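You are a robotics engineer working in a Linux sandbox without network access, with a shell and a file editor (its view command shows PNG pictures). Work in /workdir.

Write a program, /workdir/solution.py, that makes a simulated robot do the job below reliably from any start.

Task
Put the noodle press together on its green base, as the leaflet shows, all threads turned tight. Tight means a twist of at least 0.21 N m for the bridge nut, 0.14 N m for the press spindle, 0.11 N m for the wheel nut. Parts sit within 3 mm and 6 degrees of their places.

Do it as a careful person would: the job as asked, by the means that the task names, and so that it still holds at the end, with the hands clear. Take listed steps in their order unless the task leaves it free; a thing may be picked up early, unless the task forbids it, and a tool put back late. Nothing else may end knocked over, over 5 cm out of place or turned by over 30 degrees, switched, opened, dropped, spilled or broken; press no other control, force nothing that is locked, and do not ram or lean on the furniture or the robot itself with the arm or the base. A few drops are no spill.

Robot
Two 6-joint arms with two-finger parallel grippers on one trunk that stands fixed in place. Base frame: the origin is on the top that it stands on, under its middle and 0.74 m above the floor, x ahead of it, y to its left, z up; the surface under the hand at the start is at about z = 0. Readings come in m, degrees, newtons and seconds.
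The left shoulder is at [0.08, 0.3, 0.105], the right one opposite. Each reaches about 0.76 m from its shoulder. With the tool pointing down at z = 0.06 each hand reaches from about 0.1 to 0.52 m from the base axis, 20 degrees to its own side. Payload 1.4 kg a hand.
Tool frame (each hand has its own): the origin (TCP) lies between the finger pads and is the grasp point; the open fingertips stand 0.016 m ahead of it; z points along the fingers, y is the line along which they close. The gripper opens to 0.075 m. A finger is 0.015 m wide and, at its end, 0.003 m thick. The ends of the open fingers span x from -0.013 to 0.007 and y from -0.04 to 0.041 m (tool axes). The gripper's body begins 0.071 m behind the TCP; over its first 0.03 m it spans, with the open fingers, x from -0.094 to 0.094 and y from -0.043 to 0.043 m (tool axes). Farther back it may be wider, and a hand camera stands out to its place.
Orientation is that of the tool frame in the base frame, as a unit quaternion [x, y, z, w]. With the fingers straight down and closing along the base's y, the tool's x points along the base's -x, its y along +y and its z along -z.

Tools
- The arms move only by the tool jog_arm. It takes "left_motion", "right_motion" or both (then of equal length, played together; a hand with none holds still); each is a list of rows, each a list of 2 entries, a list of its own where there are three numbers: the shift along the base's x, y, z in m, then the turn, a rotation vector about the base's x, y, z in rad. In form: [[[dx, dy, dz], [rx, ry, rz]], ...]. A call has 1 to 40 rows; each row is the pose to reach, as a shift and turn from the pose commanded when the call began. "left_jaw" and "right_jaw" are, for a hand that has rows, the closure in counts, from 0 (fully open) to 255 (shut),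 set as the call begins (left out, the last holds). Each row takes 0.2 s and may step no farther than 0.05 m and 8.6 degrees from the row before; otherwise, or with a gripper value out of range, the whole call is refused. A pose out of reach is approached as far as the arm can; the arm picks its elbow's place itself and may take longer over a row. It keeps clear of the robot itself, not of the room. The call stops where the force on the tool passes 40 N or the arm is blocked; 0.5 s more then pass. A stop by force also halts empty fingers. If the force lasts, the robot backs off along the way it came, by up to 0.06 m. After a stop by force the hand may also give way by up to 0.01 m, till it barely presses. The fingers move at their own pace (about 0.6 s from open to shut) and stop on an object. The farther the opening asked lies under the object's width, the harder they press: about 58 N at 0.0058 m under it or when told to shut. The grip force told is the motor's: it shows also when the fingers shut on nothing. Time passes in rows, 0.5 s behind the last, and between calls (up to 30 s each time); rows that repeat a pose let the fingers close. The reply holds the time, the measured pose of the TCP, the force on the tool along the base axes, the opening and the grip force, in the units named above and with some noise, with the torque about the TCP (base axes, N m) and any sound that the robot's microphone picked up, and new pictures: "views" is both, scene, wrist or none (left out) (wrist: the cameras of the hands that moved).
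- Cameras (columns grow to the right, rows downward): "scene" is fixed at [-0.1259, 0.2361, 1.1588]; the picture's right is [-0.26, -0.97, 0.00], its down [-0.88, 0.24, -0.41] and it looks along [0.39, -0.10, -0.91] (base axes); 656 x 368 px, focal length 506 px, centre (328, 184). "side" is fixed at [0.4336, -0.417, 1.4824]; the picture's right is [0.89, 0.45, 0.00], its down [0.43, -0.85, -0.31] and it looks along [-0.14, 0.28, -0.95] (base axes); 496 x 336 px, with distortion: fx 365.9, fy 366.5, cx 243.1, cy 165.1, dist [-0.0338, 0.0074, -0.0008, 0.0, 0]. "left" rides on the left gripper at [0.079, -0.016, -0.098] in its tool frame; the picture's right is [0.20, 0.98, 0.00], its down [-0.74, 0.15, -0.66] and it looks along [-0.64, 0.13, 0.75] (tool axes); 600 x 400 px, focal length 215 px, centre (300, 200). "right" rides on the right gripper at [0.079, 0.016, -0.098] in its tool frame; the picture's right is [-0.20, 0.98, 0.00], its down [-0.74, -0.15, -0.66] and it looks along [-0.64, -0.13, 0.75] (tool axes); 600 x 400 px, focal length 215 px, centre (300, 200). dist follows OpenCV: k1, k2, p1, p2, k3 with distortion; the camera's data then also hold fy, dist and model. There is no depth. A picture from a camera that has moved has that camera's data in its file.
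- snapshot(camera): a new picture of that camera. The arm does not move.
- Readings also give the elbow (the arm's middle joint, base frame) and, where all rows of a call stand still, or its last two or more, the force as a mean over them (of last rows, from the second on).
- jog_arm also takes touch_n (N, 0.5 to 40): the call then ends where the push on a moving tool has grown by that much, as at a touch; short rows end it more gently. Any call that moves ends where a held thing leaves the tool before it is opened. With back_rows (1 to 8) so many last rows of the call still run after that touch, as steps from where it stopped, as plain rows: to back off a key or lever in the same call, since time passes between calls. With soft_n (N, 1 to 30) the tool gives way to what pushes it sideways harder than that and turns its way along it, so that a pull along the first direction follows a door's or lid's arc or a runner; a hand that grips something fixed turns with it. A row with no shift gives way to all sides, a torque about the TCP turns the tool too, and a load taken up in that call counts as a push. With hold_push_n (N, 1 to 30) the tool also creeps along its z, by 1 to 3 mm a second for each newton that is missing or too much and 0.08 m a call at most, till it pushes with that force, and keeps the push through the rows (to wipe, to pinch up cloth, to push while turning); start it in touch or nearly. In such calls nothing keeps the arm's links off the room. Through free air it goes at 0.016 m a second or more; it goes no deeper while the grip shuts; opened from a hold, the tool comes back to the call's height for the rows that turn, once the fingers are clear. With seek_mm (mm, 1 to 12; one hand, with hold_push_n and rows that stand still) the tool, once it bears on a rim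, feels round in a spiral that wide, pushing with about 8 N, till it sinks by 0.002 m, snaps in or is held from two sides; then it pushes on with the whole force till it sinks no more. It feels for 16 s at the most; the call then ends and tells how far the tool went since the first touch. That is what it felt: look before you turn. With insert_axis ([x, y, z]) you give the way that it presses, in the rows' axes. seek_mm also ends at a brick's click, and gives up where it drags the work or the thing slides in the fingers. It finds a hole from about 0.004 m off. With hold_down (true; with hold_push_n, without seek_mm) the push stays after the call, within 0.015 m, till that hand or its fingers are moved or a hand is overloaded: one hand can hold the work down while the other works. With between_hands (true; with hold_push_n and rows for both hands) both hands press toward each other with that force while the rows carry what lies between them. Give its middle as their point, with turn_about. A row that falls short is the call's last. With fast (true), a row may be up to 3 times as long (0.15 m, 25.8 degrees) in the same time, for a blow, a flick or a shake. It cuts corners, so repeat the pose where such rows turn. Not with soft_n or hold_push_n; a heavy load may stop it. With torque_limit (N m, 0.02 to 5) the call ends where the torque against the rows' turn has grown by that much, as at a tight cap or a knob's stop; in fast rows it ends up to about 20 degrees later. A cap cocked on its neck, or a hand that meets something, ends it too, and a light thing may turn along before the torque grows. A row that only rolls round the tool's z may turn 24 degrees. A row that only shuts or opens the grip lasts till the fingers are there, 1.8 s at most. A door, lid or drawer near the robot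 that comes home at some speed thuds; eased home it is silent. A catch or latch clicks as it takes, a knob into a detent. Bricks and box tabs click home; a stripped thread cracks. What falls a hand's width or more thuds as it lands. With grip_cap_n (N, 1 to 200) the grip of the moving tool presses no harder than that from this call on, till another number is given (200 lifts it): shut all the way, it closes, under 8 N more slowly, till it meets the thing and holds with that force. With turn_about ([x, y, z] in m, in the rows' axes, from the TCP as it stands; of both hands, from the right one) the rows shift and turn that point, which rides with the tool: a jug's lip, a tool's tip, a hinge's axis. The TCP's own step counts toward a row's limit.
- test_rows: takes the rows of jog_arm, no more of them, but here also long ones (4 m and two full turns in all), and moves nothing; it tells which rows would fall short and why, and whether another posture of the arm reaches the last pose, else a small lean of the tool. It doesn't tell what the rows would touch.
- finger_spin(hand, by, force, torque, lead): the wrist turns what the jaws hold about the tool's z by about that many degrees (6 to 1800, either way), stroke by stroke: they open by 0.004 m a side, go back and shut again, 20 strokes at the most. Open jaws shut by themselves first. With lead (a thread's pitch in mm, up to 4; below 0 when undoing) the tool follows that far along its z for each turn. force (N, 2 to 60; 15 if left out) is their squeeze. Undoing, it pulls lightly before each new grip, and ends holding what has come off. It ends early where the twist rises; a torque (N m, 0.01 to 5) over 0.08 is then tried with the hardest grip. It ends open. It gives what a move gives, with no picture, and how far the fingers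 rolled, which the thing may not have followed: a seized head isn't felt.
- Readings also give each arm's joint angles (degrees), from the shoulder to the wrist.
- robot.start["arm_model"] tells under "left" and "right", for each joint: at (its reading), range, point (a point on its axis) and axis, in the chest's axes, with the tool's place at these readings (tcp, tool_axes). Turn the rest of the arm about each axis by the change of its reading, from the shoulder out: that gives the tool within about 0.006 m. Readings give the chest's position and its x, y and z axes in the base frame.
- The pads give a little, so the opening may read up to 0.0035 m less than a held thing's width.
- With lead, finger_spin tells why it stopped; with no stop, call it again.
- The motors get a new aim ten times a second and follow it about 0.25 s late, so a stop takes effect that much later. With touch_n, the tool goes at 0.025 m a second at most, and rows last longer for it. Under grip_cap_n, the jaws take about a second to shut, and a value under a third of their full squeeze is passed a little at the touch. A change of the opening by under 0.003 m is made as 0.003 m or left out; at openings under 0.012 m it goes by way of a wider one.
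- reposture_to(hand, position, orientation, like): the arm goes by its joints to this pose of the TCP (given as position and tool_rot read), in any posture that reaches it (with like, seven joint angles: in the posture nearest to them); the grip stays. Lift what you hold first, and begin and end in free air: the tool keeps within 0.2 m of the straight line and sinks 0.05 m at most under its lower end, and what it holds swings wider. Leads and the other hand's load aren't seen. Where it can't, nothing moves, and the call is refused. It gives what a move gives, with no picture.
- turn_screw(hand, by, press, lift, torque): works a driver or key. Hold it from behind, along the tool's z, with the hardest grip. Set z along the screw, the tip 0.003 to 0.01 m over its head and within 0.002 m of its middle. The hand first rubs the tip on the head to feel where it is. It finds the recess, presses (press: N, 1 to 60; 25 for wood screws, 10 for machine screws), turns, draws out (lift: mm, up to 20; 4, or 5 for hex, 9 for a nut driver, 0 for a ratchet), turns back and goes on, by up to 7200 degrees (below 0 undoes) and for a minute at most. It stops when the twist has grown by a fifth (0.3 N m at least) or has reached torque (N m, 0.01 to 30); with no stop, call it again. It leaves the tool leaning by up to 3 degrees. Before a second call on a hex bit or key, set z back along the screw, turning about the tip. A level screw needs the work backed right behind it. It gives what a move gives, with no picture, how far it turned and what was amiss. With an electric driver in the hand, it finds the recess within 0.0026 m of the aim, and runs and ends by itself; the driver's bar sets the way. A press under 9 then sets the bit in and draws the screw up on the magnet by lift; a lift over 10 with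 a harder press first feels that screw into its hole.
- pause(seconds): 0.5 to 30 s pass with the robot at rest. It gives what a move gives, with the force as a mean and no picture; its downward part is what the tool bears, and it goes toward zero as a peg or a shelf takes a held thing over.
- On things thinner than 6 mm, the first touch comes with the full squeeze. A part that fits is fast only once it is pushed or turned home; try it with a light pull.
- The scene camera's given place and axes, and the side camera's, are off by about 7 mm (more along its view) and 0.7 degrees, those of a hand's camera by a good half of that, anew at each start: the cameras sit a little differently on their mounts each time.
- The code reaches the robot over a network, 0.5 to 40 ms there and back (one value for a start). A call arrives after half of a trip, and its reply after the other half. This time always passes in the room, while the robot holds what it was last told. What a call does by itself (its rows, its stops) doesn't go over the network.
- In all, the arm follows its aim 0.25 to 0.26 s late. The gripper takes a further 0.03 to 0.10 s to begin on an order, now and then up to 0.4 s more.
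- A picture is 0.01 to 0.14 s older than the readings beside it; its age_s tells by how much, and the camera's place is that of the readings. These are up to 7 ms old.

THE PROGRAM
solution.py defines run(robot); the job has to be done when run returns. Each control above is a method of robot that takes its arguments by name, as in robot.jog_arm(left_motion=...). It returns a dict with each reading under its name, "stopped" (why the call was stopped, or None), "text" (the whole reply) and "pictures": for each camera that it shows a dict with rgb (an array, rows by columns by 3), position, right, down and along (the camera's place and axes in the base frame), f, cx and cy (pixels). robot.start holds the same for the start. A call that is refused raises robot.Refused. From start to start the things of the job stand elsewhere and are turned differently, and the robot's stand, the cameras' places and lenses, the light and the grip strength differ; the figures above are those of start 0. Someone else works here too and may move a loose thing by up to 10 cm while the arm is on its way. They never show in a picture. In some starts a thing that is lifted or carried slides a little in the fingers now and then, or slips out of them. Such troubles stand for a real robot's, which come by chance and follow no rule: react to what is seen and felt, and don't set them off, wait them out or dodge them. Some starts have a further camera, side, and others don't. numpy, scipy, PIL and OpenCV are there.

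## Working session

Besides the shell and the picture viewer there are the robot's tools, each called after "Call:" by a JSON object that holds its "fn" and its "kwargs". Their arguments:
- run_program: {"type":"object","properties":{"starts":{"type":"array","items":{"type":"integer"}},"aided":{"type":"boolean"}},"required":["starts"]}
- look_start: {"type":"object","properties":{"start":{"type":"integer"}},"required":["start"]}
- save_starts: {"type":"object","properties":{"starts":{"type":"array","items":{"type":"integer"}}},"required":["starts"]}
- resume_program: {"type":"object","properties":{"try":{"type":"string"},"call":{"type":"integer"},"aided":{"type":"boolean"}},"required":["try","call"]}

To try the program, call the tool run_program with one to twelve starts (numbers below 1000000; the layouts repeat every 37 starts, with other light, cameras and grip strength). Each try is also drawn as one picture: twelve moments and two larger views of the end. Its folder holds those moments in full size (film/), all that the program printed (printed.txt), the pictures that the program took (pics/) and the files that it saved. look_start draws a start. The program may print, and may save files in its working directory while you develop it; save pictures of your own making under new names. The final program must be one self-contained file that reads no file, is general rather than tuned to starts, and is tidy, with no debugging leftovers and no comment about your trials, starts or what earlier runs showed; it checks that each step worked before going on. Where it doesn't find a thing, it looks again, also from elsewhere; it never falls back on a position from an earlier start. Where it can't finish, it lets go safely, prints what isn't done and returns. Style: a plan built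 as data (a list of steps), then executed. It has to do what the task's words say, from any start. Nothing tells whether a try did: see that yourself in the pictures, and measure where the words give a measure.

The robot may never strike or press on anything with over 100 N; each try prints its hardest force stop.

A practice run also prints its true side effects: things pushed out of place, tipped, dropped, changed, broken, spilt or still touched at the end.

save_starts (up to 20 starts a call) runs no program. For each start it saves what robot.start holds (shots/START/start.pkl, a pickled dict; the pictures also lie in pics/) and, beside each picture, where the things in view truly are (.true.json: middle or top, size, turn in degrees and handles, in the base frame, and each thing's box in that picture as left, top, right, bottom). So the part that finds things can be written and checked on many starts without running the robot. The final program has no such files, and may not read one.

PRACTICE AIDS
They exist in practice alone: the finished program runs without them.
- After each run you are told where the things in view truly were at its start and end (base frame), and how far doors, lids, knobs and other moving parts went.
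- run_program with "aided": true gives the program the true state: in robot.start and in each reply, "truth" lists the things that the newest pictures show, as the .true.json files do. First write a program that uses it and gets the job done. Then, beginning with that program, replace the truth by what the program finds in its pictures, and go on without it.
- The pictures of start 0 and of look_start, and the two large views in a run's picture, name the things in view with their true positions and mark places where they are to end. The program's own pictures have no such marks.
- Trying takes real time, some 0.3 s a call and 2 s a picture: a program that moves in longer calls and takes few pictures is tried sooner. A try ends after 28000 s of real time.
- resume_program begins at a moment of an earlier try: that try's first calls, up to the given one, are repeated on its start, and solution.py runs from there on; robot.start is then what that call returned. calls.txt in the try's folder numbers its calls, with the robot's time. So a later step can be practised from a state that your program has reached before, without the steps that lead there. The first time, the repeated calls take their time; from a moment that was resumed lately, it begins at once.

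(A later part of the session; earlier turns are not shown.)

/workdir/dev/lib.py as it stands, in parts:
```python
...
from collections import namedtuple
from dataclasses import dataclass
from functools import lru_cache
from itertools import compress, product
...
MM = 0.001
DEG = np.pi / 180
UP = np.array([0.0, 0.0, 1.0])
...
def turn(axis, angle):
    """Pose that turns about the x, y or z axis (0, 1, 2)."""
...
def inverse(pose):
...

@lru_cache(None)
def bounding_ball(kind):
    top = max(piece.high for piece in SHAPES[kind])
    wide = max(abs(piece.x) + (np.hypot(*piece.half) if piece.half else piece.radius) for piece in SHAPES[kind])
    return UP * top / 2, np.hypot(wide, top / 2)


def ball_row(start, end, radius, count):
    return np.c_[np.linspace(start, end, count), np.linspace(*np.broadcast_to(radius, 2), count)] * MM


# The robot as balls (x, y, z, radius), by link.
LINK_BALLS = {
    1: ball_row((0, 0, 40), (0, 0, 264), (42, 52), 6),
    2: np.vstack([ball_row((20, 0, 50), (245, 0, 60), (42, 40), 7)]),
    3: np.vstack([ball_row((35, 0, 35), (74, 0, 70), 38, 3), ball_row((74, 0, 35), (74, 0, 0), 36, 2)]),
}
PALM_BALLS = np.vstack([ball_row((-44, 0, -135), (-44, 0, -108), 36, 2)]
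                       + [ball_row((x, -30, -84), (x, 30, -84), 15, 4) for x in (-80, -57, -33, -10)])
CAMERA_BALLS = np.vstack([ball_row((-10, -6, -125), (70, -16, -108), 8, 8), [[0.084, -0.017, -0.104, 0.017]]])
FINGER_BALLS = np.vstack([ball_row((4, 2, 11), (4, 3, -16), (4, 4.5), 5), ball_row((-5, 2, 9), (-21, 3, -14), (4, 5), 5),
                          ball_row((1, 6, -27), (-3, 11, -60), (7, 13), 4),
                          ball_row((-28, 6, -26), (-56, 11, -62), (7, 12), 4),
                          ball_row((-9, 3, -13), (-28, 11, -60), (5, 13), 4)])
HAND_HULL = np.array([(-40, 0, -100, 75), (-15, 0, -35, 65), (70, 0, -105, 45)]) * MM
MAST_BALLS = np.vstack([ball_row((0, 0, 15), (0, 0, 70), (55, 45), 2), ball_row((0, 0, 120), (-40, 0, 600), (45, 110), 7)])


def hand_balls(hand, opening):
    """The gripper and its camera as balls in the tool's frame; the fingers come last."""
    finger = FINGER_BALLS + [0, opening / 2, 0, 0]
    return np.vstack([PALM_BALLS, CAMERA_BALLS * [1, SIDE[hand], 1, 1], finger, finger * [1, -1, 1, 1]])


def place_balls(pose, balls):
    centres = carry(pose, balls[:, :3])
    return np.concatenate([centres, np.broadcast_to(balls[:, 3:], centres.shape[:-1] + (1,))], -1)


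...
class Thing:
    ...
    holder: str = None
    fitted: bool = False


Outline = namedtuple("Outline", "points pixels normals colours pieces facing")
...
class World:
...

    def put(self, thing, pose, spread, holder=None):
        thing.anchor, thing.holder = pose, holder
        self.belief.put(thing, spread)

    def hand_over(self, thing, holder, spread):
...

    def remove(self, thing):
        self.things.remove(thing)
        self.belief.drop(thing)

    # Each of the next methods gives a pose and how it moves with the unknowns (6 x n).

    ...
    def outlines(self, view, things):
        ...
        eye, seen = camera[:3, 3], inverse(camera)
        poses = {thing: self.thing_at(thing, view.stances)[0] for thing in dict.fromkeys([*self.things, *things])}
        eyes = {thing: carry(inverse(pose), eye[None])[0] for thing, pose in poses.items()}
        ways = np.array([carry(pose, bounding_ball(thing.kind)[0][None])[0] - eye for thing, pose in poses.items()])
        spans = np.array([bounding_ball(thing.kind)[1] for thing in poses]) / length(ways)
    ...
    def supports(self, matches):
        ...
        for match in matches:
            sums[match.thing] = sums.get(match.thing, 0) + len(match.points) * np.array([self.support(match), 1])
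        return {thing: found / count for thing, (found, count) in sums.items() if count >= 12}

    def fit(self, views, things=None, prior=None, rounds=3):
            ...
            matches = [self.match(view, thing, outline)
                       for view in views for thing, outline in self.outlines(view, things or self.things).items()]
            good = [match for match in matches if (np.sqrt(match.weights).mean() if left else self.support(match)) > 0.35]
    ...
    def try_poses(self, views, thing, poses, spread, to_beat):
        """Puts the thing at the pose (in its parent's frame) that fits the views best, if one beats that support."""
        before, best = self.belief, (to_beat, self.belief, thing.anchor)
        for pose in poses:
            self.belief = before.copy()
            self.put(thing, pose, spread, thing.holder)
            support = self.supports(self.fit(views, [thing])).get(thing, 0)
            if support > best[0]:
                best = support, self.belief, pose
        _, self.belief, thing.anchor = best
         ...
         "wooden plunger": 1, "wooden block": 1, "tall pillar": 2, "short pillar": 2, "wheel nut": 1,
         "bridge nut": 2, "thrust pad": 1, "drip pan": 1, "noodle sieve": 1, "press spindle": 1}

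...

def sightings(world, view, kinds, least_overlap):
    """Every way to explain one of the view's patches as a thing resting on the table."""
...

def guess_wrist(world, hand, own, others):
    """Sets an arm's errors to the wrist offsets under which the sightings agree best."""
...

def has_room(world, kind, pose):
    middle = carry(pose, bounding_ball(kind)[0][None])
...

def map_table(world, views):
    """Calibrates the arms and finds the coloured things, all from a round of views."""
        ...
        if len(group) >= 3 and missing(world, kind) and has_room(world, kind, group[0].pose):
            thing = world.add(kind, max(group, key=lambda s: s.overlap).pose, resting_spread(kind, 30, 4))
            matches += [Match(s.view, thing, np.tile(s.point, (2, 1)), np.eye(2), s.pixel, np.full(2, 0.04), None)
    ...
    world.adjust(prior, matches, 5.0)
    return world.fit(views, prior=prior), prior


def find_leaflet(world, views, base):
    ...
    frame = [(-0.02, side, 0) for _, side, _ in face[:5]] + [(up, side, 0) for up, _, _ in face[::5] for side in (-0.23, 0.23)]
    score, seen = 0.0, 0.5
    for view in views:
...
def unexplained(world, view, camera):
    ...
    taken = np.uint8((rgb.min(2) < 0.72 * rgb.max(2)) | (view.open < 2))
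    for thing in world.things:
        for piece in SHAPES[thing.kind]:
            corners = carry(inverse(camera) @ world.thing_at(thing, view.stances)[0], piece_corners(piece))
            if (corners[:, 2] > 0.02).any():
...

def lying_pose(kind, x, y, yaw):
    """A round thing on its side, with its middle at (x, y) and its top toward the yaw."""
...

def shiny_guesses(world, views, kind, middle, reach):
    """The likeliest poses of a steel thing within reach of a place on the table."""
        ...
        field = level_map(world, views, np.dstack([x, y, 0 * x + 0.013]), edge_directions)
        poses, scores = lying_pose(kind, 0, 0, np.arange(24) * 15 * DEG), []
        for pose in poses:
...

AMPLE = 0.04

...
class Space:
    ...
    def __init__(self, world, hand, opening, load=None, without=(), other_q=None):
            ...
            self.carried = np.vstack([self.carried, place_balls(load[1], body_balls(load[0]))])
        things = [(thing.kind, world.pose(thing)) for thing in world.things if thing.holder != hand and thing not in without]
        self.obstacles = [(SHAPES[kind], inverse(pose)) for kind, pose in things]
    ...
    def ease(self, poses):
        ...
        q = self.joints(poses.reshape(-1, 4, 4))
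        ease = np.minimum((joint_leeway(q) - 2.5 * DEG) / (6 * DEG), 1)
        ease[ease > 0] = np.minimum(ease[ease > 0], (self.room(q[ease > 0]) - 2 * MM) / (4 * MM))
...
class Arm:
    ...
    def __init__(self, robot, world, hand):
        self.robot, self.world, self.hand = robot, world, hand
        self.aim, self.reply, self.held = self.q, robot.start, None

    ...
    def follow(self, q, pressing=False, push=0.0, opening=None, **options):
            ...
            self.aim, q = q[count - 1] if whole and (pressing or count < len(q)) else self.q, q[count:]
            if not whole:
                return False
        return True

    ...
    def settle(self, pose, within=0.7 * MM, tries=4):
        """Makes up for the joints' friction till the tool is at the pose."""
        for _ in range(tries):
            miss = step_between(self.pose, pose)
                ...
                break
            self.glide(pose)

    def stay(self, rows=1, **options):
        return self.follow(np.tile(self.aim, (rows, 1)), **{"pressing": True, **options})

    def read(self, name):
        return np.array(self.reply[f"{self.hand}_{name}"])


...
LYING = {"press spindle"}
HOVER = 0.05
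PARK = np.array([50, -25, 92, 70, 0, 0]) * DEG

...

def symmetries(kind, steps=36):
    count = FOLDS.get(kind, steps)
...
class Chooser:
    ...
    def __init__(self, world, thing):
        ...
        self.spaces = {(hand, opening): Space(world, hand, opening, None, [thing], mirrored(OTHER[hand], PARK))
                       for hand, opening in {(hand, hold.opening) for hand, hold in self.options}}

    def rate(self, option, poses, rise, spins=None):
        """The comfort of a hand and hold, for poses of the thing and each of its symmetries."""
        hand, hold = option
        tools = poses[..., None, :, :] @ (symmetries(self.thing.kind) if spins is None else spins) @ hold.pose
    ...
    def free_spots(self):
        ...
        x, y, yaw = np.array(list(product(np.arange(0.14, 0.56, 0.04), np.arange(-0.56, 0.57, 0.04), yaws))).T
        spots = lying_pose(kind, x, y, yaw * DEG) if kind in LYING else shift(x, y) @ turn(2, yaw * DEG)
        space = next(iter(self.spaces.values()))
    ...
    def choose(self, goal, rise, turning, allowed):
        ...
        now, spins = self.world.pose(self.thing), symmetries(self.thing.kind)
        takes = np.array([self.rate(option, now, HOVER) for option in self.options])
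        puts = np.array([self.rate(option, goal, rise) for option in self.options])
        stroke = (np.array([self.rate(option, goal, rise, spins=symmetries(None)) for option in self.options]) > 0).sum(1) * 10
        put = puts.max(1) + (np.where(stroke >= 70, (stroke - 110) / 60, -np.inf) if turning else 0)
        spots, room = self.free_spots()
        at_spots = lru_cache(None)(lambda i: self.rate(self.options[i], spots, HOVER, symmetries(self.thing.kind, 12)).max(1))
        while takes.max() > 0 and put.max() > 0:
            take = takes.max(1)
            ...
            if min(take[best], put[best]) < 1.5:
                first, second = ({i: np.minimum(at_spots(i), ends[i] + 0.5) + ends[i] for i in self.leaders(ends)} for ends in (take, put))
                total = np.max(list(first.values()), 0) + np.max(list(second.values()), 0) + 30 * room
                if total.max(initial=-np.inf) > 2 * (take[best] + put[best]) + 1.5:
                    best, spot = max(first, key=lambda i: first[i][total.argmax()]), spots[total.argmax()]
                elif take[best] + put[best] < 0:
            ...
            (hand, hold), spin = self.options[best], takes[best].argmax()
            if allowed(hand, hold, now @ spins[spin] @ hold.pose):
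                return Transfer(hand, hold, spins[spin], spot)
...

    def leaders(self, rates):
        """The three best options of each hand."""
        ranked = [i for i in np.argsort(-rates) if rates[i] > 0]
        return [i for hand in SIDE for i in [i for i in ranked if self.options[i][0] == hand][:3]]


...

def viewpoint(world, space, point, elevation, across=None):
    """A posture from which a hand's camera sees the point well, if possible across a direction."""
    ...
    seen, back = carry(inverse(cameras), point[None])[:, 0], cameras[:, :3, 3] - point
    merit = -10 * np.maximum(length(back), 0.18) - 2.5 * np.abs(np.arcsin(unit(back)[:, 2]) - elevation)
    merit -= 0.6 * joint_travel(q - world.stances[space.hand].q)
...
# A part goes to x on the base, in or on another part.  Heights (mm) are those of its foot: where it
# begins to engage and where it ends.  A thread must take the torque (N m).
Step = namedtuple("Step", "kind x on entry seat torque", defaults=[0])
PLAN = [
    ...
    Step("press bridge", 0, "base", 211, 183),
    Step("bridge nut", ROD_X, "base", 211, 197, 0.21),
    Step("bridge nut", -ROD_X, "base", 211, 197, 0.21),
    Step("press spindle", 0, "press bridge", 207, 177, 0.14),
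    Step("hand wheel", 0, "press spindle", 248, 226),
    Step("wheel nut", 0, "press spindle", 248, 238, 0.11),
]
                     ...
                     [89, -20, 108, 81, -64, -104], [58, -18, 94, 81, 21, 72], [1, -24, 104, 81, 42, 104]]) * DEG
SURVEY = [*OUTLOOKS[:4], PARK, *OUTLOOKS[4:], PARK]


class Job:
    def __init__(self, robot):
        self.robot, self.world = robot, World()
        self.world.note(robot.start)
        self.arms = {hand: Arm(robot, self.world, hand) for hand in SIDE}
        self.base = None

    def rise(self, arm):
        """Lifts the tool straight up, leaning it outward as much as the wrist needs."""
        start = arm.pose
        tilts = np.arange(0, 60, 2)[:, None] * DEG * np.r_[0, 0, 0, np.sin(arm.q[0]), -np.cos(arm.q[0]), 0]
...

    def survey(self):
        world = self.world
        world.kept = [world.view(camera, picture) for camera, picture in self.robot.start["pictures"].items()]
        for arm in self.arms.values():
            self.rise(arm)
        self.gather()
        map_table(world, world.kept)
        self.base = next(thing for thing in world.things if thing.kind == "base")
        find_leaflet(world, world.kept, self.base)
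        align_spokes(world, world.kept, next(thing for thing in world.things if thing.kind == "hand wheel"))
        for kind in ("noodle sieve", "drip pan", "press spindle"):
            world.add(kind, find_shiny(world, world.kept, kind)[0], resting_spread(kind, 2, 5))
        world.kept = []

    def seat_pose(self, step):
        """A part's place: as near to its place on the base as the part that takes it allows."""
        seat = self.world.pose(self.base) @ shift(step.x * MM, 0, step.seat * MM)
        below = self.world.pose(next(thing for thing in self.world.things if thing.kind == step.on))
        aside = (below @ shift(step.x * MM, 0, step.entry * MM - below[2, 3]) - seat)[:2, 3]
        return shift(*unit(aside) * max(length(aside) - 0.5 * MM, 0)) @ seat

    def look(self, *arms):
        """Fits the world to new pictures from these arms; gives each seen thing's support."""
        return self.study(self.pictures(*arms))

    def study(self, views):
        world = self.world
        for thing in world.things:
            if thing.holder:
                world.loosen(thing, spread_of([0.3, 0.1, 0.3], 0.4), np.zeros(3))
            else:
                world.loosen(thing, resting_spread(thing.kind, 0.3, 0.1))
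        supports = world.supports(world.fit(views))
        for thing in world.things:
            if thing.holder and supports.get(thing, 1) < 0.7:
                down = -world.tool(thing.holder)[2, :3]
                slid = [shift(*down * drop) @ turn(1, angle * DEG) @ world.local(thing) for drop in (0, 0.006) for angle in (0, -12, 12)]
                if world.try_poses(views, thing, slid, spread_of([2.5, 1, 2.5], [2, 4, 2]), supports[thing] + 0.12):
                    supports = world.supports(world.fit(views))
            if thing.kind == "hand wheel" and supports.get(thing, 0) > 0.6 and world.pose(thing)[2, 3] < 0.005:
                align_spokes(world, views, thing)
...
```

View /workdir/v/a.png

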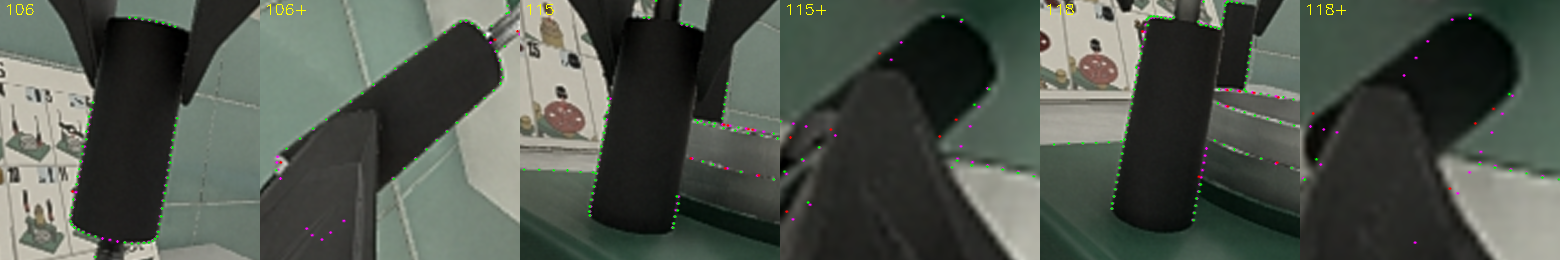

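```bash
cd /workdir; cp -r src /tmp/src_old; python - <<'E'
import re
def edit(f,*pairs):
    s=open(f).read()
    for a,b in pairs:
        assert s.count(a)==1,(f,a,s.count(a));s=s.replace(a,b)
    open(f,'w').write(s)
edit('src/20_shapes.py',
('''@lru_cache(None)
def bounding_ball(kind):
    top = max(piece.high for piece in SHAPES[kind])
''','''def height_of(kind):
    return max(piece.high for piece in SHAPES[kind])


@lru_cache(None)
def bounding_ball(kind):
    top = height_of(kind)
'''),
('''def ball_row(''','''def middle_of(kind, pose):
    return carry(pose, bounding_ball(kind)[0][None])[..., 0, :]


def ball_row('''))
edit('src/30_vision.py',
('''    fitted: bool = False
''','''    fitted: bool = False
    lost: bool = False
'''),
('''    def put(self, thing, pose, spread, holder=None):
        thing.anchor, thing.holder = pose, holder
        self.belief.put(thing, spread)
''','''    def put(self, thing, pose, spread, on=None):
        """Starts afresh with the thing's pose; it shares the errors of a thing that it rests on."""
        thing.anchor = pose
        self.belief.put(thing, spread, on and np.linalg.solve(twists(np.eye(3), pose[:3, 3]), self.thing_at(on)[1]))

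    def lose(self, thing):
        """The thing's pose only tells from now on where it was last."""
        self.hand_over(thing, None, spread_of(1, 1))
        thing.lost, thing.fitted = True, False

    @property
    def present(self):
        return [thing for thing in self.things if not thing.lost]

    def the(self, kind):
        return next(thing for thing in self.things if thing.kind == kind)
'''),
('''    def remove(self, thing):
        self.things.remove(thing)
        self.belief.drop(thing)

''',''),
("dict.fromkeys([*self.things, *things])","dict.fromkeys([*self.present, *things])"),
("[carry(pose, bounding_ball(thing.kind)[0][None])[0] - eye for","[middle_of(thing.kind, pose) - eye for"),
("sums.get(match.thing, 0) + len(match.points) * np.array([self.support(match), 1])","sums.get(match.thing, 0) + min(len(match.points), 40) * np.array([self.support(match), 1])"),
("self.outlines(view, things or self.things)","self.outlines(view, things or self.present)"),
('''        """Puts the thing at the pose (in its parent's frame) that fits the views best, if one beats that support."""
''','''        """Puts the thing at the pose (in its parent's frame) that fits the views best, if one beats that support.

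        Of poses that fit about equally well it takes the first.
        """
'''),
("self.put(thing, pose, spread, thing.holder)","self.put(thing, pose, spread)"),
("best = support, self.belief, pose","best = support + 0.03, self.belief, pose"),
)
f='src/40_find.py';s=open(f).read()
a=s.index('def sightings(');b=s.index('def guess_wrist')
s=s[:a]+'''@lru_cache(None)
def attitudes(kind):
    """The ways to rest on the table, centred on the origin: upright, on the side, upside down."""
    piece = max(SHAPES[kind], key=lambda piece: piece.half[1] if piece.half else piece.radius)
    heights = np.array([height_of(kind) / 2, piece.half[1] if piece.half else piece.radius, height_of(kind) / 2])
    return shift(z=heights) @ turn(0, np.array([0, 90, 180]) * DEG) @ shift(z=-heights[0])


def explain(view, camera, outline, kind, attitude):
    """Sightings that take a patch for a thing which rests on the table in this attitude."""
    corners, pixel, height, yaws = corners_of(kind), centroid(outline), middle_of(kind, attitude)[2], [0]
    height = min(height, carry(attitude, corners)[:, 2].max() / 2)
    spot = on_plane(camera, view.rays(pixel[None]), height)[0]
    if length(spot[:2] - [0.35, 0]) > 0.9 or length(spot - camera[:3, 3]) > 3 * camera[2, 3]:
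        return
    if has_heading(kind, attitude):
        _, sides, angle = cv2.minAreaRect(np.float32(on_plane(camera, view.rays(outline[:, 0]), height)[:, :2]))
        yaws = [angle + 90 * (sides[0] < sides[1])] if SHAPES[kind][0].half else angle + np.arange(4) * 45
    for yaw in yaws:
        pose = shift(*spot[:2]) @ turn(2, yaw * DEG) @ attitude
        for _ in range(2):
            drawn = cv2.convexHull(np.float32(view.project(carry(inverse(camera) @ pose, corners))))
            pose[:3, 3] += spot - on_plane(camera, view.rays(centroid(drawn)[None]), height)[0]
        shared = cv2.intersectConvexConvex(outline, drawn)[0]
        overlap = shared / (cv2.contourArea(outline) + cv2.contourArea(drawn) - shared)
        yield Sighting(view, kind, pixel, carry(inverse(pose), spot[None])[0], pose, overlap)


def sightings(world, view, kinds, least_overlap, tumbled=False):
    """Every way to explain one of the view's patches as a thing resting on the table."""
    camera = world.camera_at(view)[0]
    return [sighting for paints in dict.fromkeys(filter(None, map(paints_of, kinds)))
            for outline, kind in product(blobs(view, paints), kinds) if paints_of(kind) == paints
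            for attitude in attitudes(kind)[:3 if tumbled else 1]
            for sighting in explain(view, camera, outline, kind, attitude) if sighting.overlap > least_overlap]


'''+s[b:]
a=s.index('def has_room');b=s.index('def map_table')
s=s[:a]+'''def has_room(world, kind, pose, but=None):
    return all(piece_distance(piece, middle_of(kind, inverse(world.pose(thing)) @ pose)) > 0.008
               and not (piece.bore and length((world.pose(thing) - pose)[:3, 3]) < 0.02)
               for thing in world.present if thing is not but for piece in SHAPES[thing.kind])


def has_heading(kind, pose):
    return SHAPES[kind][0].half or abs(pose[2, 2]) < 0.5


def resting_spread(kind, pose, millimetres, degrees):
    return spread_of([millimetres, millimetres, 0.05], [0.03, 0.03, degrees if has_heading(kind, pose) else 0.03])


'''+s[b:]
a=s.index('def lying_pose');b=s.index('def shiny_guesses')
s=s[:a]+s[b:]
s+='''

def end_for_end(kind, pose):
    """A lying thing turned round about its thickest piece."""
    piece = max(SHAPES[kind], key=lambda piece: piece.radius)
    pivot = shift(*carry(pose, UP[None] * (piece.low + piece.high) / 2)[0])
    return pivot @ turn(2, np.pi) @ inverse(pivot) @ pose


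def locate(world, views, thing, reach, to_beat, tumbled=False, ruled_out=()):
    """Seeks a thing in the views, within reach of where it was; tells whether it is found."""
    kind, last = thing.kind, middle_of(thing.kind, world.pose(thing))[:2]
    if paints_of(kind):
        groups = agreeing_groups([s for view in views for s in sightings(world, view, [kind], 0.55, tumbled)], 0.02)
        guesses = [s.pose for group in groups for s in sorted(group, key=lambda s: -s.overlap)[:5 if tumbled else 1]]
    else:
        guesses = shiny_guesses(world, views, kind, last.clip(*TABLE), reach + 0.06)
    guesses = [pose for pose in guesses if length(middle_of(kind, pose)[:2] - last) < reach and has_room(world, kind, pose, thing)
               and all(length(middle_of(kind, pose) - place) > 0.025 for place in ruled_out)][:12]
    guesses.sort(key=lambda pose: -round(pose[2, 2]))
    if not world.try_poses(views, thing, guesses, spread_of([2.5, 2.5, 0.05], [0.03, 0.03, 5]), to_beat):
        return False
    thing.lost = False
    return True
'''
open(f,'w').write(s)
edit(f,
('''            thing = world.add(kind, max(group, key=lambda s: s.overlap).pose, resting_spread(kind, 30, 4))''',
'''            pose = max(group, key=lambda s: s.overlap).pose
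            thing = world.add(kind, pose, resting_spread(kind, pose, 30, 4))'''),
("    return world.fit(views, prior=prior), prior\n","    world.fit(views, prior=prior)\n"),
("score, seen = 0.0, 0.5","score = 0.0"),
("    for thing in world.things:\n        for piece in SHAPES[thing.kind]:\n            corners","    for thing in world.present:\n        for piece in SHAPES[thing.kind]:\n            corners"),
("lying_pose(kind, 0, 0, np.arange(24) * 15 * DEG), []","turn(2, np.arange(24) * 15 * DEG) @ attitudes(kind)[1], []"),
)
edit('src/50_motion.py',
("for thing in world.things if thing.holder != hand","for thing in world.present if thing.holder != hand"),
("ease = np.minimum((joint_leeway(q) - 2.5 * DEG) / (6 * DEG), 1)","ease = np.minimum((joint_leeway(q) - 2.5 * DEG) / (6 * DEG), ramp(q[:, 2], 27 * DEG, 50 * DEG))"),
("self.aim, self.reply, self.held = self.q, robot.start, None","self.aim, self.reply, self.held, self.hold = self.q, robot.start, None, None"),
('''            if not whole:
                return False
''','''            if self.held and (self.opening < 0.25 * self.hold.width or "left the tool" in self.reply["text"]):
                self.world.lose(self.held)
                self.held, self.aim = None, self.q
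                raise Trouble("it slipped out of the fingers")
            if not whole:
                return False
'''),
('''        """Makes up for the joints' friction till the tool is at the pose."""
''','''        """Makes up for the joints' friction till the tool is at the pose; tells how far off it stays."""
'''),
('''            self.glide(pose)

''','''            self.glide(pose)
        return length((self.pose - pose)[:3, 3])

'''))
edit('src/60_plan.py',
("spots = lying_pose(kind, x, y, yaw * DEG) if kind in LYING else shift(x, y) @ turn(2, yaw * DEG)","spots = shift(x, y) @ turn(2, yaw * DEG) @ attitudes(kind)[int(kind in LYING)]"),
("HOVER = 0.05\n",""),
('''def symmetries(''','''def hover(kind):
    """How far over its grip a hand is clear of a thing's top."""
    return max(0.05, 0.78 * height_of(kind))


def symmetries('''),
('''                       for hand, opening in {(hand, hold.opening) for hand, hold in self.options}}
''','''                       for hand, opening in {(hand, hold.opening) for hand, hold in self.options}}
        self.spots, self.room = self.free_spots()
        self.at_spots = lru_cache(None)(
            lambda i: self.rate(self.options[i], self.spots, hover(thing.kind), symmetries(thing.kind, 12)).max(1))
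'''),
("takes = np.array([self.rate(option, now, HOVER)","takes = np.array([self.rate(option, now, hover(self.thing.kind))"),
('''        puts = np.array([self.rate(option, goal, rise) for option in self.options])
        stroke = (np.array([self.rate(option, goal, rise, spins=symmetries(None)) for option in self.options]) > 0).sum(1) * 10
        put = puts.max(1) + (np.where(stroke >= 70, (stroke - 110) / 60, -np.inf) if turning else 0)
        spots, room = self.free_spots()
        at_spots = lru_cache(None)(lambda i: self.rate(self.options[i], spots, HOVER, symmetries(self.thing.kind, 12)).max(1))
''','''        put = self.rate_goal(goal, rise, turning)
'''),
('''                first, second = ({i: np.minimum(at_spots(i), ends[i] + 0.5) + ends[i] for i in self.leaders(ends)} for ends in (take, put))
                total = np.max(list(first.values()), 0) + np.max(list(second.values()), 0) + 30 * room
''','''                first = self.by_spots(take)
                total = np.max(list(first.values()), 0) + np.max(list(self.by_spots(put).values()), 0) + 30 * self.room
'''),
("[total.argmax()]), spots[total.argmax()]","[total.argmax()]), self.spots[total.argmax()]"),
('''    def leaders(self, rates):
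        """The three best options of each hand."""
        ranked = [i for i in np.argsort(-rates) if rates[i] > 0]
        return [i for hand in SIDE for i in [i for i in ranked if self.options[i][0] == hand][:3]]
''','''    def rate_goal(self, goal, rise, turning):
        """How well each option suits a goal, at which the thing may have to be turned."""
        rates = np.array([self.rate(option, goal, rise, symmetries(None) if turning else None) for option in self.options])
        strokes = (rates > 0).sum(1) * 10
        return rates.max(1) + (np.where(strokes >= 70, (strokes - 110) / 60, -np.inf) if turning else 0)

    def by_spots(self, rates):
        """For the three best options of each hand, how good each spot is as the other end of a transfer."""
        ranked = [i for i in np.argsort(-rates) if rates[i] > 0]
        return {i: np.minimum(self.at_spots(i), rates[i] + 0.5) + rates[i]
                for hand in SIDE for i in [i for i in ranked if self.options[i][0] == hand][:3]}

    def spot_for(self, hand, hold):
        """A spot at which to set the thing down as it is held now; near the middle, either hand can take it again."""
        held = hand, hold._replace(pose=inverse(self.world.local(self.thing)))
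        merit = self.rate(held, self.spots, hover(self.thing.kind), symmetries(self.thing.kind, 12)).max(1)
        merit += 30 * self.room - 2 * length(self.spots[:, :2, 3] - [0.3, 0])
        if merit.max(initial=-np.inf) == -np.inf:
            raise Trouble("there is no spot to set it down at")
        return self.spots[merit.argmax()]
'''),
("def viewpoint(world, space, point, elevation, across=None):","def viewpoint(world, space, point, distance, elevation, across=None):"),
("merit = -10 * np.maximum(length(back), 0.18) -","merit = -10 * np.abs(length(back) - distance) -"),
)
E
python - <<'E'
s=open('/workdir/src/70_job.py').read()
head=s[:s.index('class Job:')]
keep=s[s.index('    def rise('):s.index('    def survey(')]
open('/workdir/src/65_berth.py','w').write('''

# ---------------------------------------------------------------- seating and screwing

class Berth:
    """An arm's work on a thing at its seat, which is entered from some height above it."""

    def __init__(self, arm, thing, seat, entry, turning):
        self.world, self.arm, self.thing, self.seat, self.entry = arm.world, arm, thing, seat, entry
        self.yaw = self.stroke = 0.0
        yaws = yaw_of(symmetries(None, 72) if turning else symmetries(thing.kind))
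        rates = comfort(Space(self.world, arm.hand, arm.hold.opening, None, [thing], mirrored(OTHER[arm.hand], PARK)),
                        self.tool(0, yaws), entry + 0.022)
        if rates.max() < 0:
            raise BadGrip("it can't be set down as it is held")
        self.yaw, free = yaws[rates.argmax()], np.roll(rates > 0, -rates.argmax())
        if turning:
            ahead, behind = free.argmin() - 1, free[::-1].argmin()
            self.yaw, self.stroke = self.yaw + ahead * 5 * DEG, min(ahead + behind, 27) * 5 * DEG

    @property
    def grip(self):
        """The tool's pose in the thing's frame."""
        return inverse(self.world.local(self.thing)) if self.thing.holder else self.arm.hold.pose

    def tool(self, height, yaw=0.0):
        """The tool's pose that has the thing at this height over its seat."""
        return shift(z=height) @ self.seat() @ turn(2, self.yaw + yaw) @ self.grip

    @property
    def offset(self):
        return (self.arm.pose @ inverse(self.grip) - self.seat())[:3, 3]

    @property
    def swung(self):
        return yaw_of(self.arm.pose @ inverse(self.tool(0)))

    def postures(self):
        """Postures that span the arm's work here."""
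        heights, yaws = np.meshgrid(np.linspace(0, self.entry + 0.03, 4), np.linspace(0, -self.stroke, int(3 * self.stroke) + 1))
        return self.arm.joints(self.tool(heights.ravel(), yaws.ravel()))

    def sink(self, height, within):
        """Lowers the thing toward a height, gently; tells whether it got there."""
        for _ in range(int(max(self.offset[2] - height, 0) / 0.04) + 4):
            if self.offset[2] < height + within:
                return True
            way = self.offset[2] - height
            self.arm.nudge(np.r_[-0.7 * self.offset[:2], -min(way - 0.005, 0.04) if way > 0.016 else -way - 0.5 * MM])
            if self.arm.read("force")[2] > 5.5:
                break
        return self.offset[2] < height + within

    def insert(self, height=0.0):
        """Lowers the thing through the entry to a height, feeling for the way in where it is held up."""
        for goal, within in ((max(self.entry - 0.008, height), 0.002), (height, 0.001)):
            if not self.sink(goal, within) and self.offset[2] > goal + 0.0035:
                self.arm.stay(hold_push_n=6, seek_mm=5, insert_axis=[0, 0, -1], pressing=False)
                if not self.sink(goal, within) and self.offset[2] > goal + 0.005:
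                    return

    def swing(self, start, end, height, speed, push=0.0, **options):
        """Swings the tool about the seat's axis, once the jaws have done as told; tells whether it got round."""
        arm = self.arm
        q = paced(arm.hand, arm.joints(self.tool(height, np.linspace(start, end, 40))), speed)
        return arm.follow(np.vstack([arm.aim, q + arm.strain(q, push)]), **options)

    def key(self):
        """Turns the thing on the end of a hexagon till it drops over it."""
        for yaw in np.arange(4 * DEG, min(self.stroke, 80 * DEG), 4 * DEG):
            if self.offset[2] < 0.004:
                break
            self.arm.follow(self.arm.joints(self.tool(self.offset[2], -yaw))[None], push=3, pressing=True)
        self.sink(0, 0.001)

    def start_thread(self):
        """Turns the thing into its thread, and tries with a light pull that it has caught."""
        height = self.offset[2]
        self.swing(0, -self.stroke, height, 0.7, push=3, pressing=True)
        self.arm.follow(self.arm.q[None], push=-3, pressing=True)
        if self.offset[2] > height + 0.004:
            raise Trouble("the thread has not caught")

    def tighten(self, height, torque):
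        """Turns the thing stroke by stroke till it bears more than the torque.

        The fingers' squeeze limits the torque.  As they would slip off in a long stroke, the
        strokes are short once the thread resists.
        """
        arm, idle = self.arm, [0.03]
        angle, squeeze, turned, proofs = self.stroke, 4.5 * torque / arm.hold.width, 0.0, 0
        for _ in range(120):
            limit = {"torque_limit": 0.7 * torque} if angle == self.stroke else {}
            whole = self.swing(0, -angle, height, 0.8, pressing=True, opening=0, grip_cap_n=min(squeeze, 200), **limit)
            if abs(arm.opening - arm.hold.width) > 0.004:
                raise Trouble("the fingers slipped off it")
            twist = arm.read("torque")[2] - np.median(idle)
            if whole and (twist > 0.06 or not limit):
                twist = arm.mean("torque", 4)[2] - np.median(idle)
            proofs += whole and twist > 1.15 * torque
            if proofs == 2:
                return turned
            if whole and twist < 0.06:
                idle.append(arm.read("torque")[2])
                angle = self.stroke
            else:
                angle, squeeze = 20 * DEG, squeeze * (1.2 if twist < 1.5 * torque and not limit else 1)
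            turned -= self.swung
            height = max(height + self.swung / (2 * np.pi) * MM, MM)
            self.swing(self.swung, 0, height, 1.0, opening=arm.hold.width + 0.012)
            arm.settle(self.tool(height), 1.8 * MM, 2)
        raise Trouble("it doesn't get tight")
''')
open('/workdir/src/70_job.py','w').write(head+'''class Job:
    def __init__(self, robot):
        self.robot, self.world = robot, World()
        self.world.note(robot.start)
        self.arms = {hand: Arm(robot, self.world, hand) for hand in SIDE}
        self.ruled_out, self.failed_grips = [], []

    # ------------------------------------------------------------ seeing

'''+keep+'''    def survey(self):
        world = self.world
        world.kept = [world.view(camera, picture) for camera, picture in self.robot.start["pictures"].items()]
        for arm in self.arms.values():
            self.rise(arm)
        self.gather()
        map_table(world, world.kept)
        if missing(world, "base"):
            raise Trouble("the base is nowhere to be seen")
        find_leaflet(world, world.kept, world.the("base"))
        for kind in STOCK:
            while missing(world, kind):
                world.lose(world.add(kind, np.eye(4), spread_of(1, 1)))
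                locate(world, world.kept, world.things[-1], ANYWHERE, least_support(kind))
        self.check_headings(world.kept, world.present)
        world.kept = []

    def look(self, *arms):
        """Fits the world to new pictures from these arms; gives each seen thing's support."""
        return self.study(self.pictures(*arms))

    def study(self, views):
        world = self.world
        for thing in world.present:
            if thing.holder:
                world.loosen(thing, spread_of([0.4, 0.1, 0.4], 0.5), np.zeros(3))
            else:
                world.loosen(thing, resting_spread(thing.kind, thing.anchor, 0.3, 0.1))
        supports, changed = world.supports(world.fit(views)), False
        for thing, support in supports.items():
            if thing.holder:
                changed |= self.follow_slide(views, thing, support)
            elif support < 0.3 and not thing.fitted and thing.kind != "base":
                thing.lost = True
                changed |= locate(world, views, thing, NEARBY, least_support(thing.kind) + 0.1)
                thing.lost = False
        changed |= self.check_headings(views, [thing for thing in supports if supports[thing] > 0.3])
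        return world.supports(world.fit(views)) if changed else supports

    def follow_slide(self, views, thing, support):
        """Tries whether the views show a held thing slid or tipped in the fingers."""
        if support > (0.9 if len(views) > 1 else 0.6):
            return False
        down = -self.world.tool(thing.holder)[2, :3]
        slid = [shift(*down * drop) @ turn(1, angle * DEG) @ self.world.local(thing) for angle in (0, -10, 10) for drop in (0, 0.006)]
        return self.world.try_poses(views, thing, slid[:6 if support < 0.75 else 1], spread_of([2.5, 1, 2.5], [2, 4, 2]), support + 0.06)

    def check_headings(self, views, things):
        """Settles what outlines leave in doubt: how the spokes lie, and which end of the spindle is which."""
        world, changed = self.world, False
        for thing in things:
            if thing.kind == "hand wheel" and not thing.holder:
                align_spokes(world, views, thing)
            if thing.kind in LYING and not (thing.holder or thing.fitted):
                pose = world.pose(thing)
                if min(length((world.camera_at(view)[0] - pose)[:3, 3]) for view in views) < 0.25 or len(views) > 2:
                    poses = [pose, end_for_end(thing.kind, pose)]
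                    changed = world.try_poses(views, thing, poses, resting_spread(thing.kind, pose, 2, 4), 0.3)
        return changed

    def find(self, thing):
        """Seeks a lost thing: from over its last place with either hand, then all over the table."""
        world = self.world
        last = middle_of(thing.kind, world.pose(thing)) * [1, 1, 0]
        try:
            for arm in sorted(self.arms.values(), key=lambda arm: length(arm_root(arm.hand) - last)):
                self.park(self.arms[OTHER[arm.hand]])
                arm.travel(viewpoint(world, arm.space(), last, 0.32, 65 * DEG))
                world.kept += self.pictures(arm)
                self.study(world.kept[-1:])
                if locate(world, world.kept, thing, NEARBY, least_support(thing.kind) + 0.1, True, self.ruled_out):
                    return
            self.gather()
            world.fit(world.kept[2:])
            if not locate(world, world.kept, thing, ANYWHERE, least_support(thing.kind), True, self.ruled_out):
                self.ruled_out = []
                raise Trouble("it is nowhere to be seen")
        finally:
            world.kept = []

    # ------------------------------------------------------------ taking and setting down

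    def park(self, arm):
        if joint_travel(arm.q - mirrored(arm.hand, PARK)) > 0.03:
            arm.travel(mirrored(arm.hand, PARK))

    def allowed(self, hand, pose):
        """Whether a grip is worth trying: it hasn't failed, and the robot's own guard lets the tool there."""
        arm = self.arms[hand]
        if any(length(step_between(pose, failed) / spread_of(15, 20)) < 1 for failed in self.failed_grips):
            return False
        if min(length(pose[:2, 3] - arm_root(side)[:2]) for side in SIDE) > 0.27 and pose[0, 3] > 0.2:
            return True
        self.park(self.arms[OTHER[hand]])
        rows = step_between(tool_pose(hand, arm.aim), tool_pose(hand, np.linspace(arm.aim, arm.joints(shift(z=-0.004) @ pose), 40)))
        return not re.search(r"40 \\(row", self.robot.test_rows(**{hand + "_motion": rows.reshape(-1, 2, 3).tolist()})["text"])

    def pick(self, thing, transfer):
        world, arm, hold = self.world, self.arms[transfer.hand], transfer.hold

        def above(height):
            return shift(z=height) @ world.pose(thing) @ transfer.spin @ hold.pose

        planned, arm.hold = above(0), hold
        self.park(self.arms[OTHER[arm.hand]])
        arm.stay(opening=hold.opening)
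        arm.travel(arm.joints(above(hover(thing.kind))))
        for height in (0.015, 0.0):
            if self.look(arm).get(thing, 0) < 0.3:
                self.ruled_out.append(middle_of(thing.kind, world.pose(thing)))
                world.lose(thing)
            if thing.lost or length(step_between(planned, above(0)) / spread_of(12, 12)) > 1:
                arm.glide(shift(z=hover(thing.kind)) @ planned)
                raise Trouble("it isn't where it was")
            arm.glide(above(height))
        reached = arm.settle(above(0), 1.2 * MM) < 0.004
        if reached:
            arm.stay(opening=0, grip_cap_n=200)
        if not max(hold.width - 0.005, 0.3 * hold.width) < arm.opening < hold.width + 0.003 or not reached:
            self.failed_grips.append(planned)
            arm.stay(opening=hold.opening, pressing=False)
            arm.glide(above(hover(thing.kind)))
            self.look(arm)
            raise Trouble("the fingers missed it")
        world.hand_over(thing, arm.hand, spread_of(0.1, 0.1))
        world.loosen(thing, spread_of([0.4, 3, 0.4], [2, 0.7, 2]), np.zeros(3))
        world.pinch(thing, carry(transfer.spin, hold.pinched))
        arm.held = thing
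        arm.glide(shift(z=hover(thing.kind)) @ arm.pose, 0.4)
        self.look(arm)

    def watch(self, berth, elevation):
        """Sends the other hand to where its camera sees the berth's entry from the side."""
        world, arm, watcher = self.world, berth.arm, self.arms[OTHER[berth.arm.hand]]
        space, mouth = Space(world, watcher.hand, watcher.opening, other_q=berth.postures()), berth.seat()[:3, 3] + berth.entry * UP
        across = mouth - (arm.pose @ world.mount(arm.hand))[:3, 3]
        watcher.travel(viewpoint(world, space, mouth, 0.18, elevation, across))

    def bring(self, berth, elevation=20 * DEG):
        """Carries the held thing to just over its entry, and lines it up under both cameras."""
        arm = berth.arm
        self.park(self.arms[OTHER[arm.hand]])
        arm.travel(arm.joints(berth.tool(berth.entry + 0.022)))
        self.watch(berth, elevation)
        for height in (0.01, 0.004):
            self.look(*self.arms.values())
            arm.glide(berth.tool(berth.entry + height))
        arm.settle(berth.tool(berth.entry + 0.003), 0.9 * MM)

    def let_go(self, berth, height=0.0, on=None):
        """Leaves the thing at this height over its seat; tells whether both cameras then show it there."""
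        world, arm, thing = self.world, berth.arm, berth.thing
        left_at, seat = world.pose(thing), shift(z=height) @ berth.seat()
        aside = np.clip((left_at - seat)[:2, 3], -MM, MM) if on else (left_at - seat)[:2, 3]
        arm.release()
        world.put(thing, shift(*aside) @ seat @ turn(2, yaw_of(inverse(seat) @ left_at)),
                  spread_of([1, 1, 0.5], [0.3, 0.3, 1]) if on else resting_spread(thing.kind, seat, 2, 2), on)
        arm.glide(shift(z=0.02) @ arm.pose, 0.4)
        views = self.pictures(*self.arms.values())
        support = self.study(views).get(thing, 1)
        if support < 0.6 and not world.try_poses(views, thing, [left_at], spread_of(3, 4), max(support + 0.2, 0.55)) and support < 0.25:
            world.lose(thing)
        arm.glide(shift(z=berth.entry + 0.01) @ arm.pose, 0.6)
        pose = inverse(shift(z=height) @ berth.seat()) @ world.pose(thing)
        return not thing.lost and length(pose[:3, 3]) < 0.0035 and pose[2, 2] > np.cos(6 * DEG)

    def set_down(self, arm, spot=None):
        """Puts the held thing on the table."""
        if spot is None:
            spot = Chooser(self.world, arm.held).spot_for(arm.hand, arm.hold)
        berth = Berth(arm, arm.held, spot.copy, 0.0, False)
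        self.bring(berth, 30 * DEG)
        berth.sink(0, 0.5 * MM)
        self.let_go(berth)

    # ------------------------------------------------------------ the steps

    def seat_pose(self, step):
        """A part's place: as near to its place on the base as the part that takes it allows."""
        seat = self.world.pose(self.world.the("base")) @ shift(step.x * MM, 0, step.seat * MM)
        below = self.world.pose(self.world.the(step.on))
        aside = (below @ shift(step.x * MM, 0, step.entry * MM - below[2, 3]) - seat)[:2, 3]
        return shift(*unit(aside) * max(length(aside) - 0.5 * MM, 0)) @ seat

    def take(self, step, thing):
        """Gets the thing into a hand, held so that it can go to its place."""
        for _ in range(4):
            if thing.lost:
                self.find(thing)
            rise = (step.entry - step.seat) * MM + 0.025
            transfer = Chooser(self.world, thing).choose(self.seat_pose(step), rise, step.turn > 0, self.allowed)
            self.pick(thing, transfer)
            if transfer.goal is None:
                return
            self.set_down(self.arms[thing.holder], transfer.goal)
        raise Trouble("no grip suits its place")

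    def fit(self, step, thing, attempt):
        """Puts the held thing in its place, or into the start of its thread."""
        arm = self.arms[thing.holder]
        berth = Berth(arm, thing, partial(self.seat_pose, step), (step.entry - step.seat) * MM, step.turn > 0)
        self.bring(berth, (20, 40, 10)[attempt % 3] * DEG)
        height = step.turn * MM if step.torque else 0.0
        try:
            berth.insert(step.turn * MM)
            if step.turn and not step.torque:
                berth.key()
            self.look(*self.arms.values())
            if berth.offset[2] > height + 0.0035 or length(berth.offset[:2]) > 0.005:
                raise Trouble("it doesn't go in")
            if step.torque:
                berth.start_thread()
        except Trouble:
            arm.glide(shift(z=berth.entry + 0.02 - berth.offset[2]) @ arm.pose, 0.4)
            raise
        thing.fitted = True
        thing.fitted = self.let_go(berth, height, self.world.the("base"))
        if not thing.fitted:
            raise Trouble("it doesn't sit in its place")

    def screw(self, step, thing):
        """Turns a thing that has caught its thread down till it is tight."""
        world, chooser = self.world, Chooser(self.world, thing)
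        hand, hold = chooser.options[chooser.rate_goal(self.seat_pose(step), 0.035, True).argmax()]
        arm, seat = self.arms[hand], partial(self.seat_pose, step)
        arm.hold, height = hold, np.clip((world.pose(thing) - seat())[2, 3], MM, step.turn * MM)
        berth = Berth(arm, thing, seat, 0.012, True)
        self.park(self.arms[OTHER[hand]])
        arm.stay(opening=hold.opening)
        arm.travel(arm.joints(berth.tool(height + 0.025)))
        self.watch(berth, 20 * DEG)
        self.look(*self.arms.values())
        arm.glide(berth.tool(height))
        arm.settle(berth.tool(height), 1.2 * MM)
        world.loosen(thing, spread_of([0, 0, step.turn / 2], 0))
        try:
            berth.tighten(height, step.torque)
        except Trouble:
            arm.release()
            arm.glide(shift(z=0.025) @ arm.pose)
            self.look(*self.arms.values())
            raise
        world.put(thing, seat(), spread_of(1, 1))
        if not self.let_go(berth, 0.0, world.the("base")):
            raise Trouble("it is tight short of its place")

    def do(self, step):
        """Carries a step out; after a mishap it goes on from whatever state that left."""
        spare = [thing for thing in self.world.things if thing.kind == step.kind and not thing.fitted]
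        thing = min(spare, key=lambda thing: (thing.lost, length((self.world.pose(thing) - self.seat_pose(step))[:2, 3])))
        self.ruled_out, self.failed_grips, regrip = [], [], False
        for attempt in range(ATTEMPTS):
            held_before = bool(thing.holder)
            try:
                if thing.holder and regrip:
                    self.set_down(self.arms[thing.holder])
                if not (thing.fitted or thing.holder):
                    self.take(step, thing)
                if not thing.fitted:
                    self.fit(step, thing, attempt)
                if step.torque:
                    self.screw(step, thing)
                return
            except (Trouble, self.robot.Refused) as trouble:
                print(f"{step.kind}: {trouble}")
                regrip = isinstance(trouble, BadGrip) or (held_before and not regrip)
        raise Trouble(f"the {step.kind} could not be fitted")

    def leave(self):
        """Sets down what is still held, and clears the hands off the work."""
        for arm in sorted(self.arms.values(), key=lambda arm: not arm.held):
            with suppress(Trouble, self.robot.Refused):
                if arm.held:
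                    self.set_down(arm)
                self.park(arm)


def run(robot):
    job, steps = Job(robot), list(PLAN)
    try:
        job.survey()
        while steps:
            job.do(steps[0])
            steps.pop(0)
    except (Trouble, robot.Refused) as trouble:
        print(f"Stopped: {trouble}.  Not done: {', '.join(step.kind for step in steps)}.")
    job.leave()
''')
def edit(f,*pairs):
    s=open(f).read()
    for a,b in pairs:
        assert s.count(a)>=1,(f,a,s.count(a));s=s.replace(a,b)
    open(f,'w').write(s)
import os;os.chdir('/workdir')
edit('src/70_job.py',
('"kind x on entry seat torque", defaults=[0])','"kind x on entry seat turn torque", defaults=[0, 0])'),
("# begins to engage and where it ends.  A thread must take the torque (N m).","# begins to engage and where it ends.  It goes the last millimetres (turn) only by turning, and a\n# thread must then bear the torque (N m)."),
("197, 0.21)","197, 7.3, 0.21)"),("177, 0.14)","177, 9, 0.14)"),("248, 226)","248, 226, 8.5)"),("238, 0.11)","238, 5, 0.11)"),
("SURVEY = [","ATTEMPTS = 10\nSURVEY = ["))
edit('src/60_plan.py',("allowed(hand, hold, now","allowed(hand, now"))
edit('src/00_head.py',("from functools import lru_cache","from functools import lru_cache, partial"),("from dataclasses","from contextlib import suppress\nfrom dataclasses"))
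edit('src/40_find.py',('def locate(','''NEARBY, ANYWHERE = 0.14, 2.0


def least_support(kind):
    """The support from which a thing counts as found; bare steel shows poorly against the table."""
    return 0.35 if colour_of(kind) == "steel" else 0.5


def locate('''),('"drip pan": 1, "noodle sieve": 1,','"noodle sieve": 1, "drip pan": 1,'))
edit('src/50_motion.py',('AMPLE = 0.04','''class BadGrip(Trouble):
    """The thing has to be held differently."""


AMPLE = 0.04'''),
('''    def read(self, name):
        return np.array(self.reply[f"{self.hand}_{name}"])
''','''    def release(self):
        """Stops pressing, then opens the jaws."""
        self.follow(self.q[None], pressing=True)
        if self.held:
            self.world.hand_over(self.held, None, spread_of(1, 1))
        self.held = None
        self.stay(opening=self.hold.opening, pressing=False)

    def read(self, name):
        return np.array(self.reply[f"{self.hand}_{name}"])

    def mean(self, name, count):
        readings = [self.read(name)]
        for _ in range(count - 1):
            self.stay()
            readings.append(self.read(name))
        return np.mean(readings, 0)
'''))
E
cat > dev/ed.py <<'E'
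import os;os.chdir('/workdir')
def edit(f,*pairs):
    import glob
    f=glob.glob(f'src/{f}*')[0] if f.isdigit() else f;s=open(f).read()
    for a,b in pairs:
        if isinstance(a,tuple): i=s.index(a[0]);j=s.index(a[1],i) if a[1] else len(s);s=s[:i]+b+s[j:]
        else: assert s.count(a)==1,(f,a,s.count(a));s=s.replace(a,b)
    open(f,'w').write(s);os.system('bash dev/build.sh')
E
bash dev/build.sh; cd dev; python -c "import lib"; python -m pyflakes lib.py 2>&1 | head
```

```text
python3.13: No module named pyflakes
```

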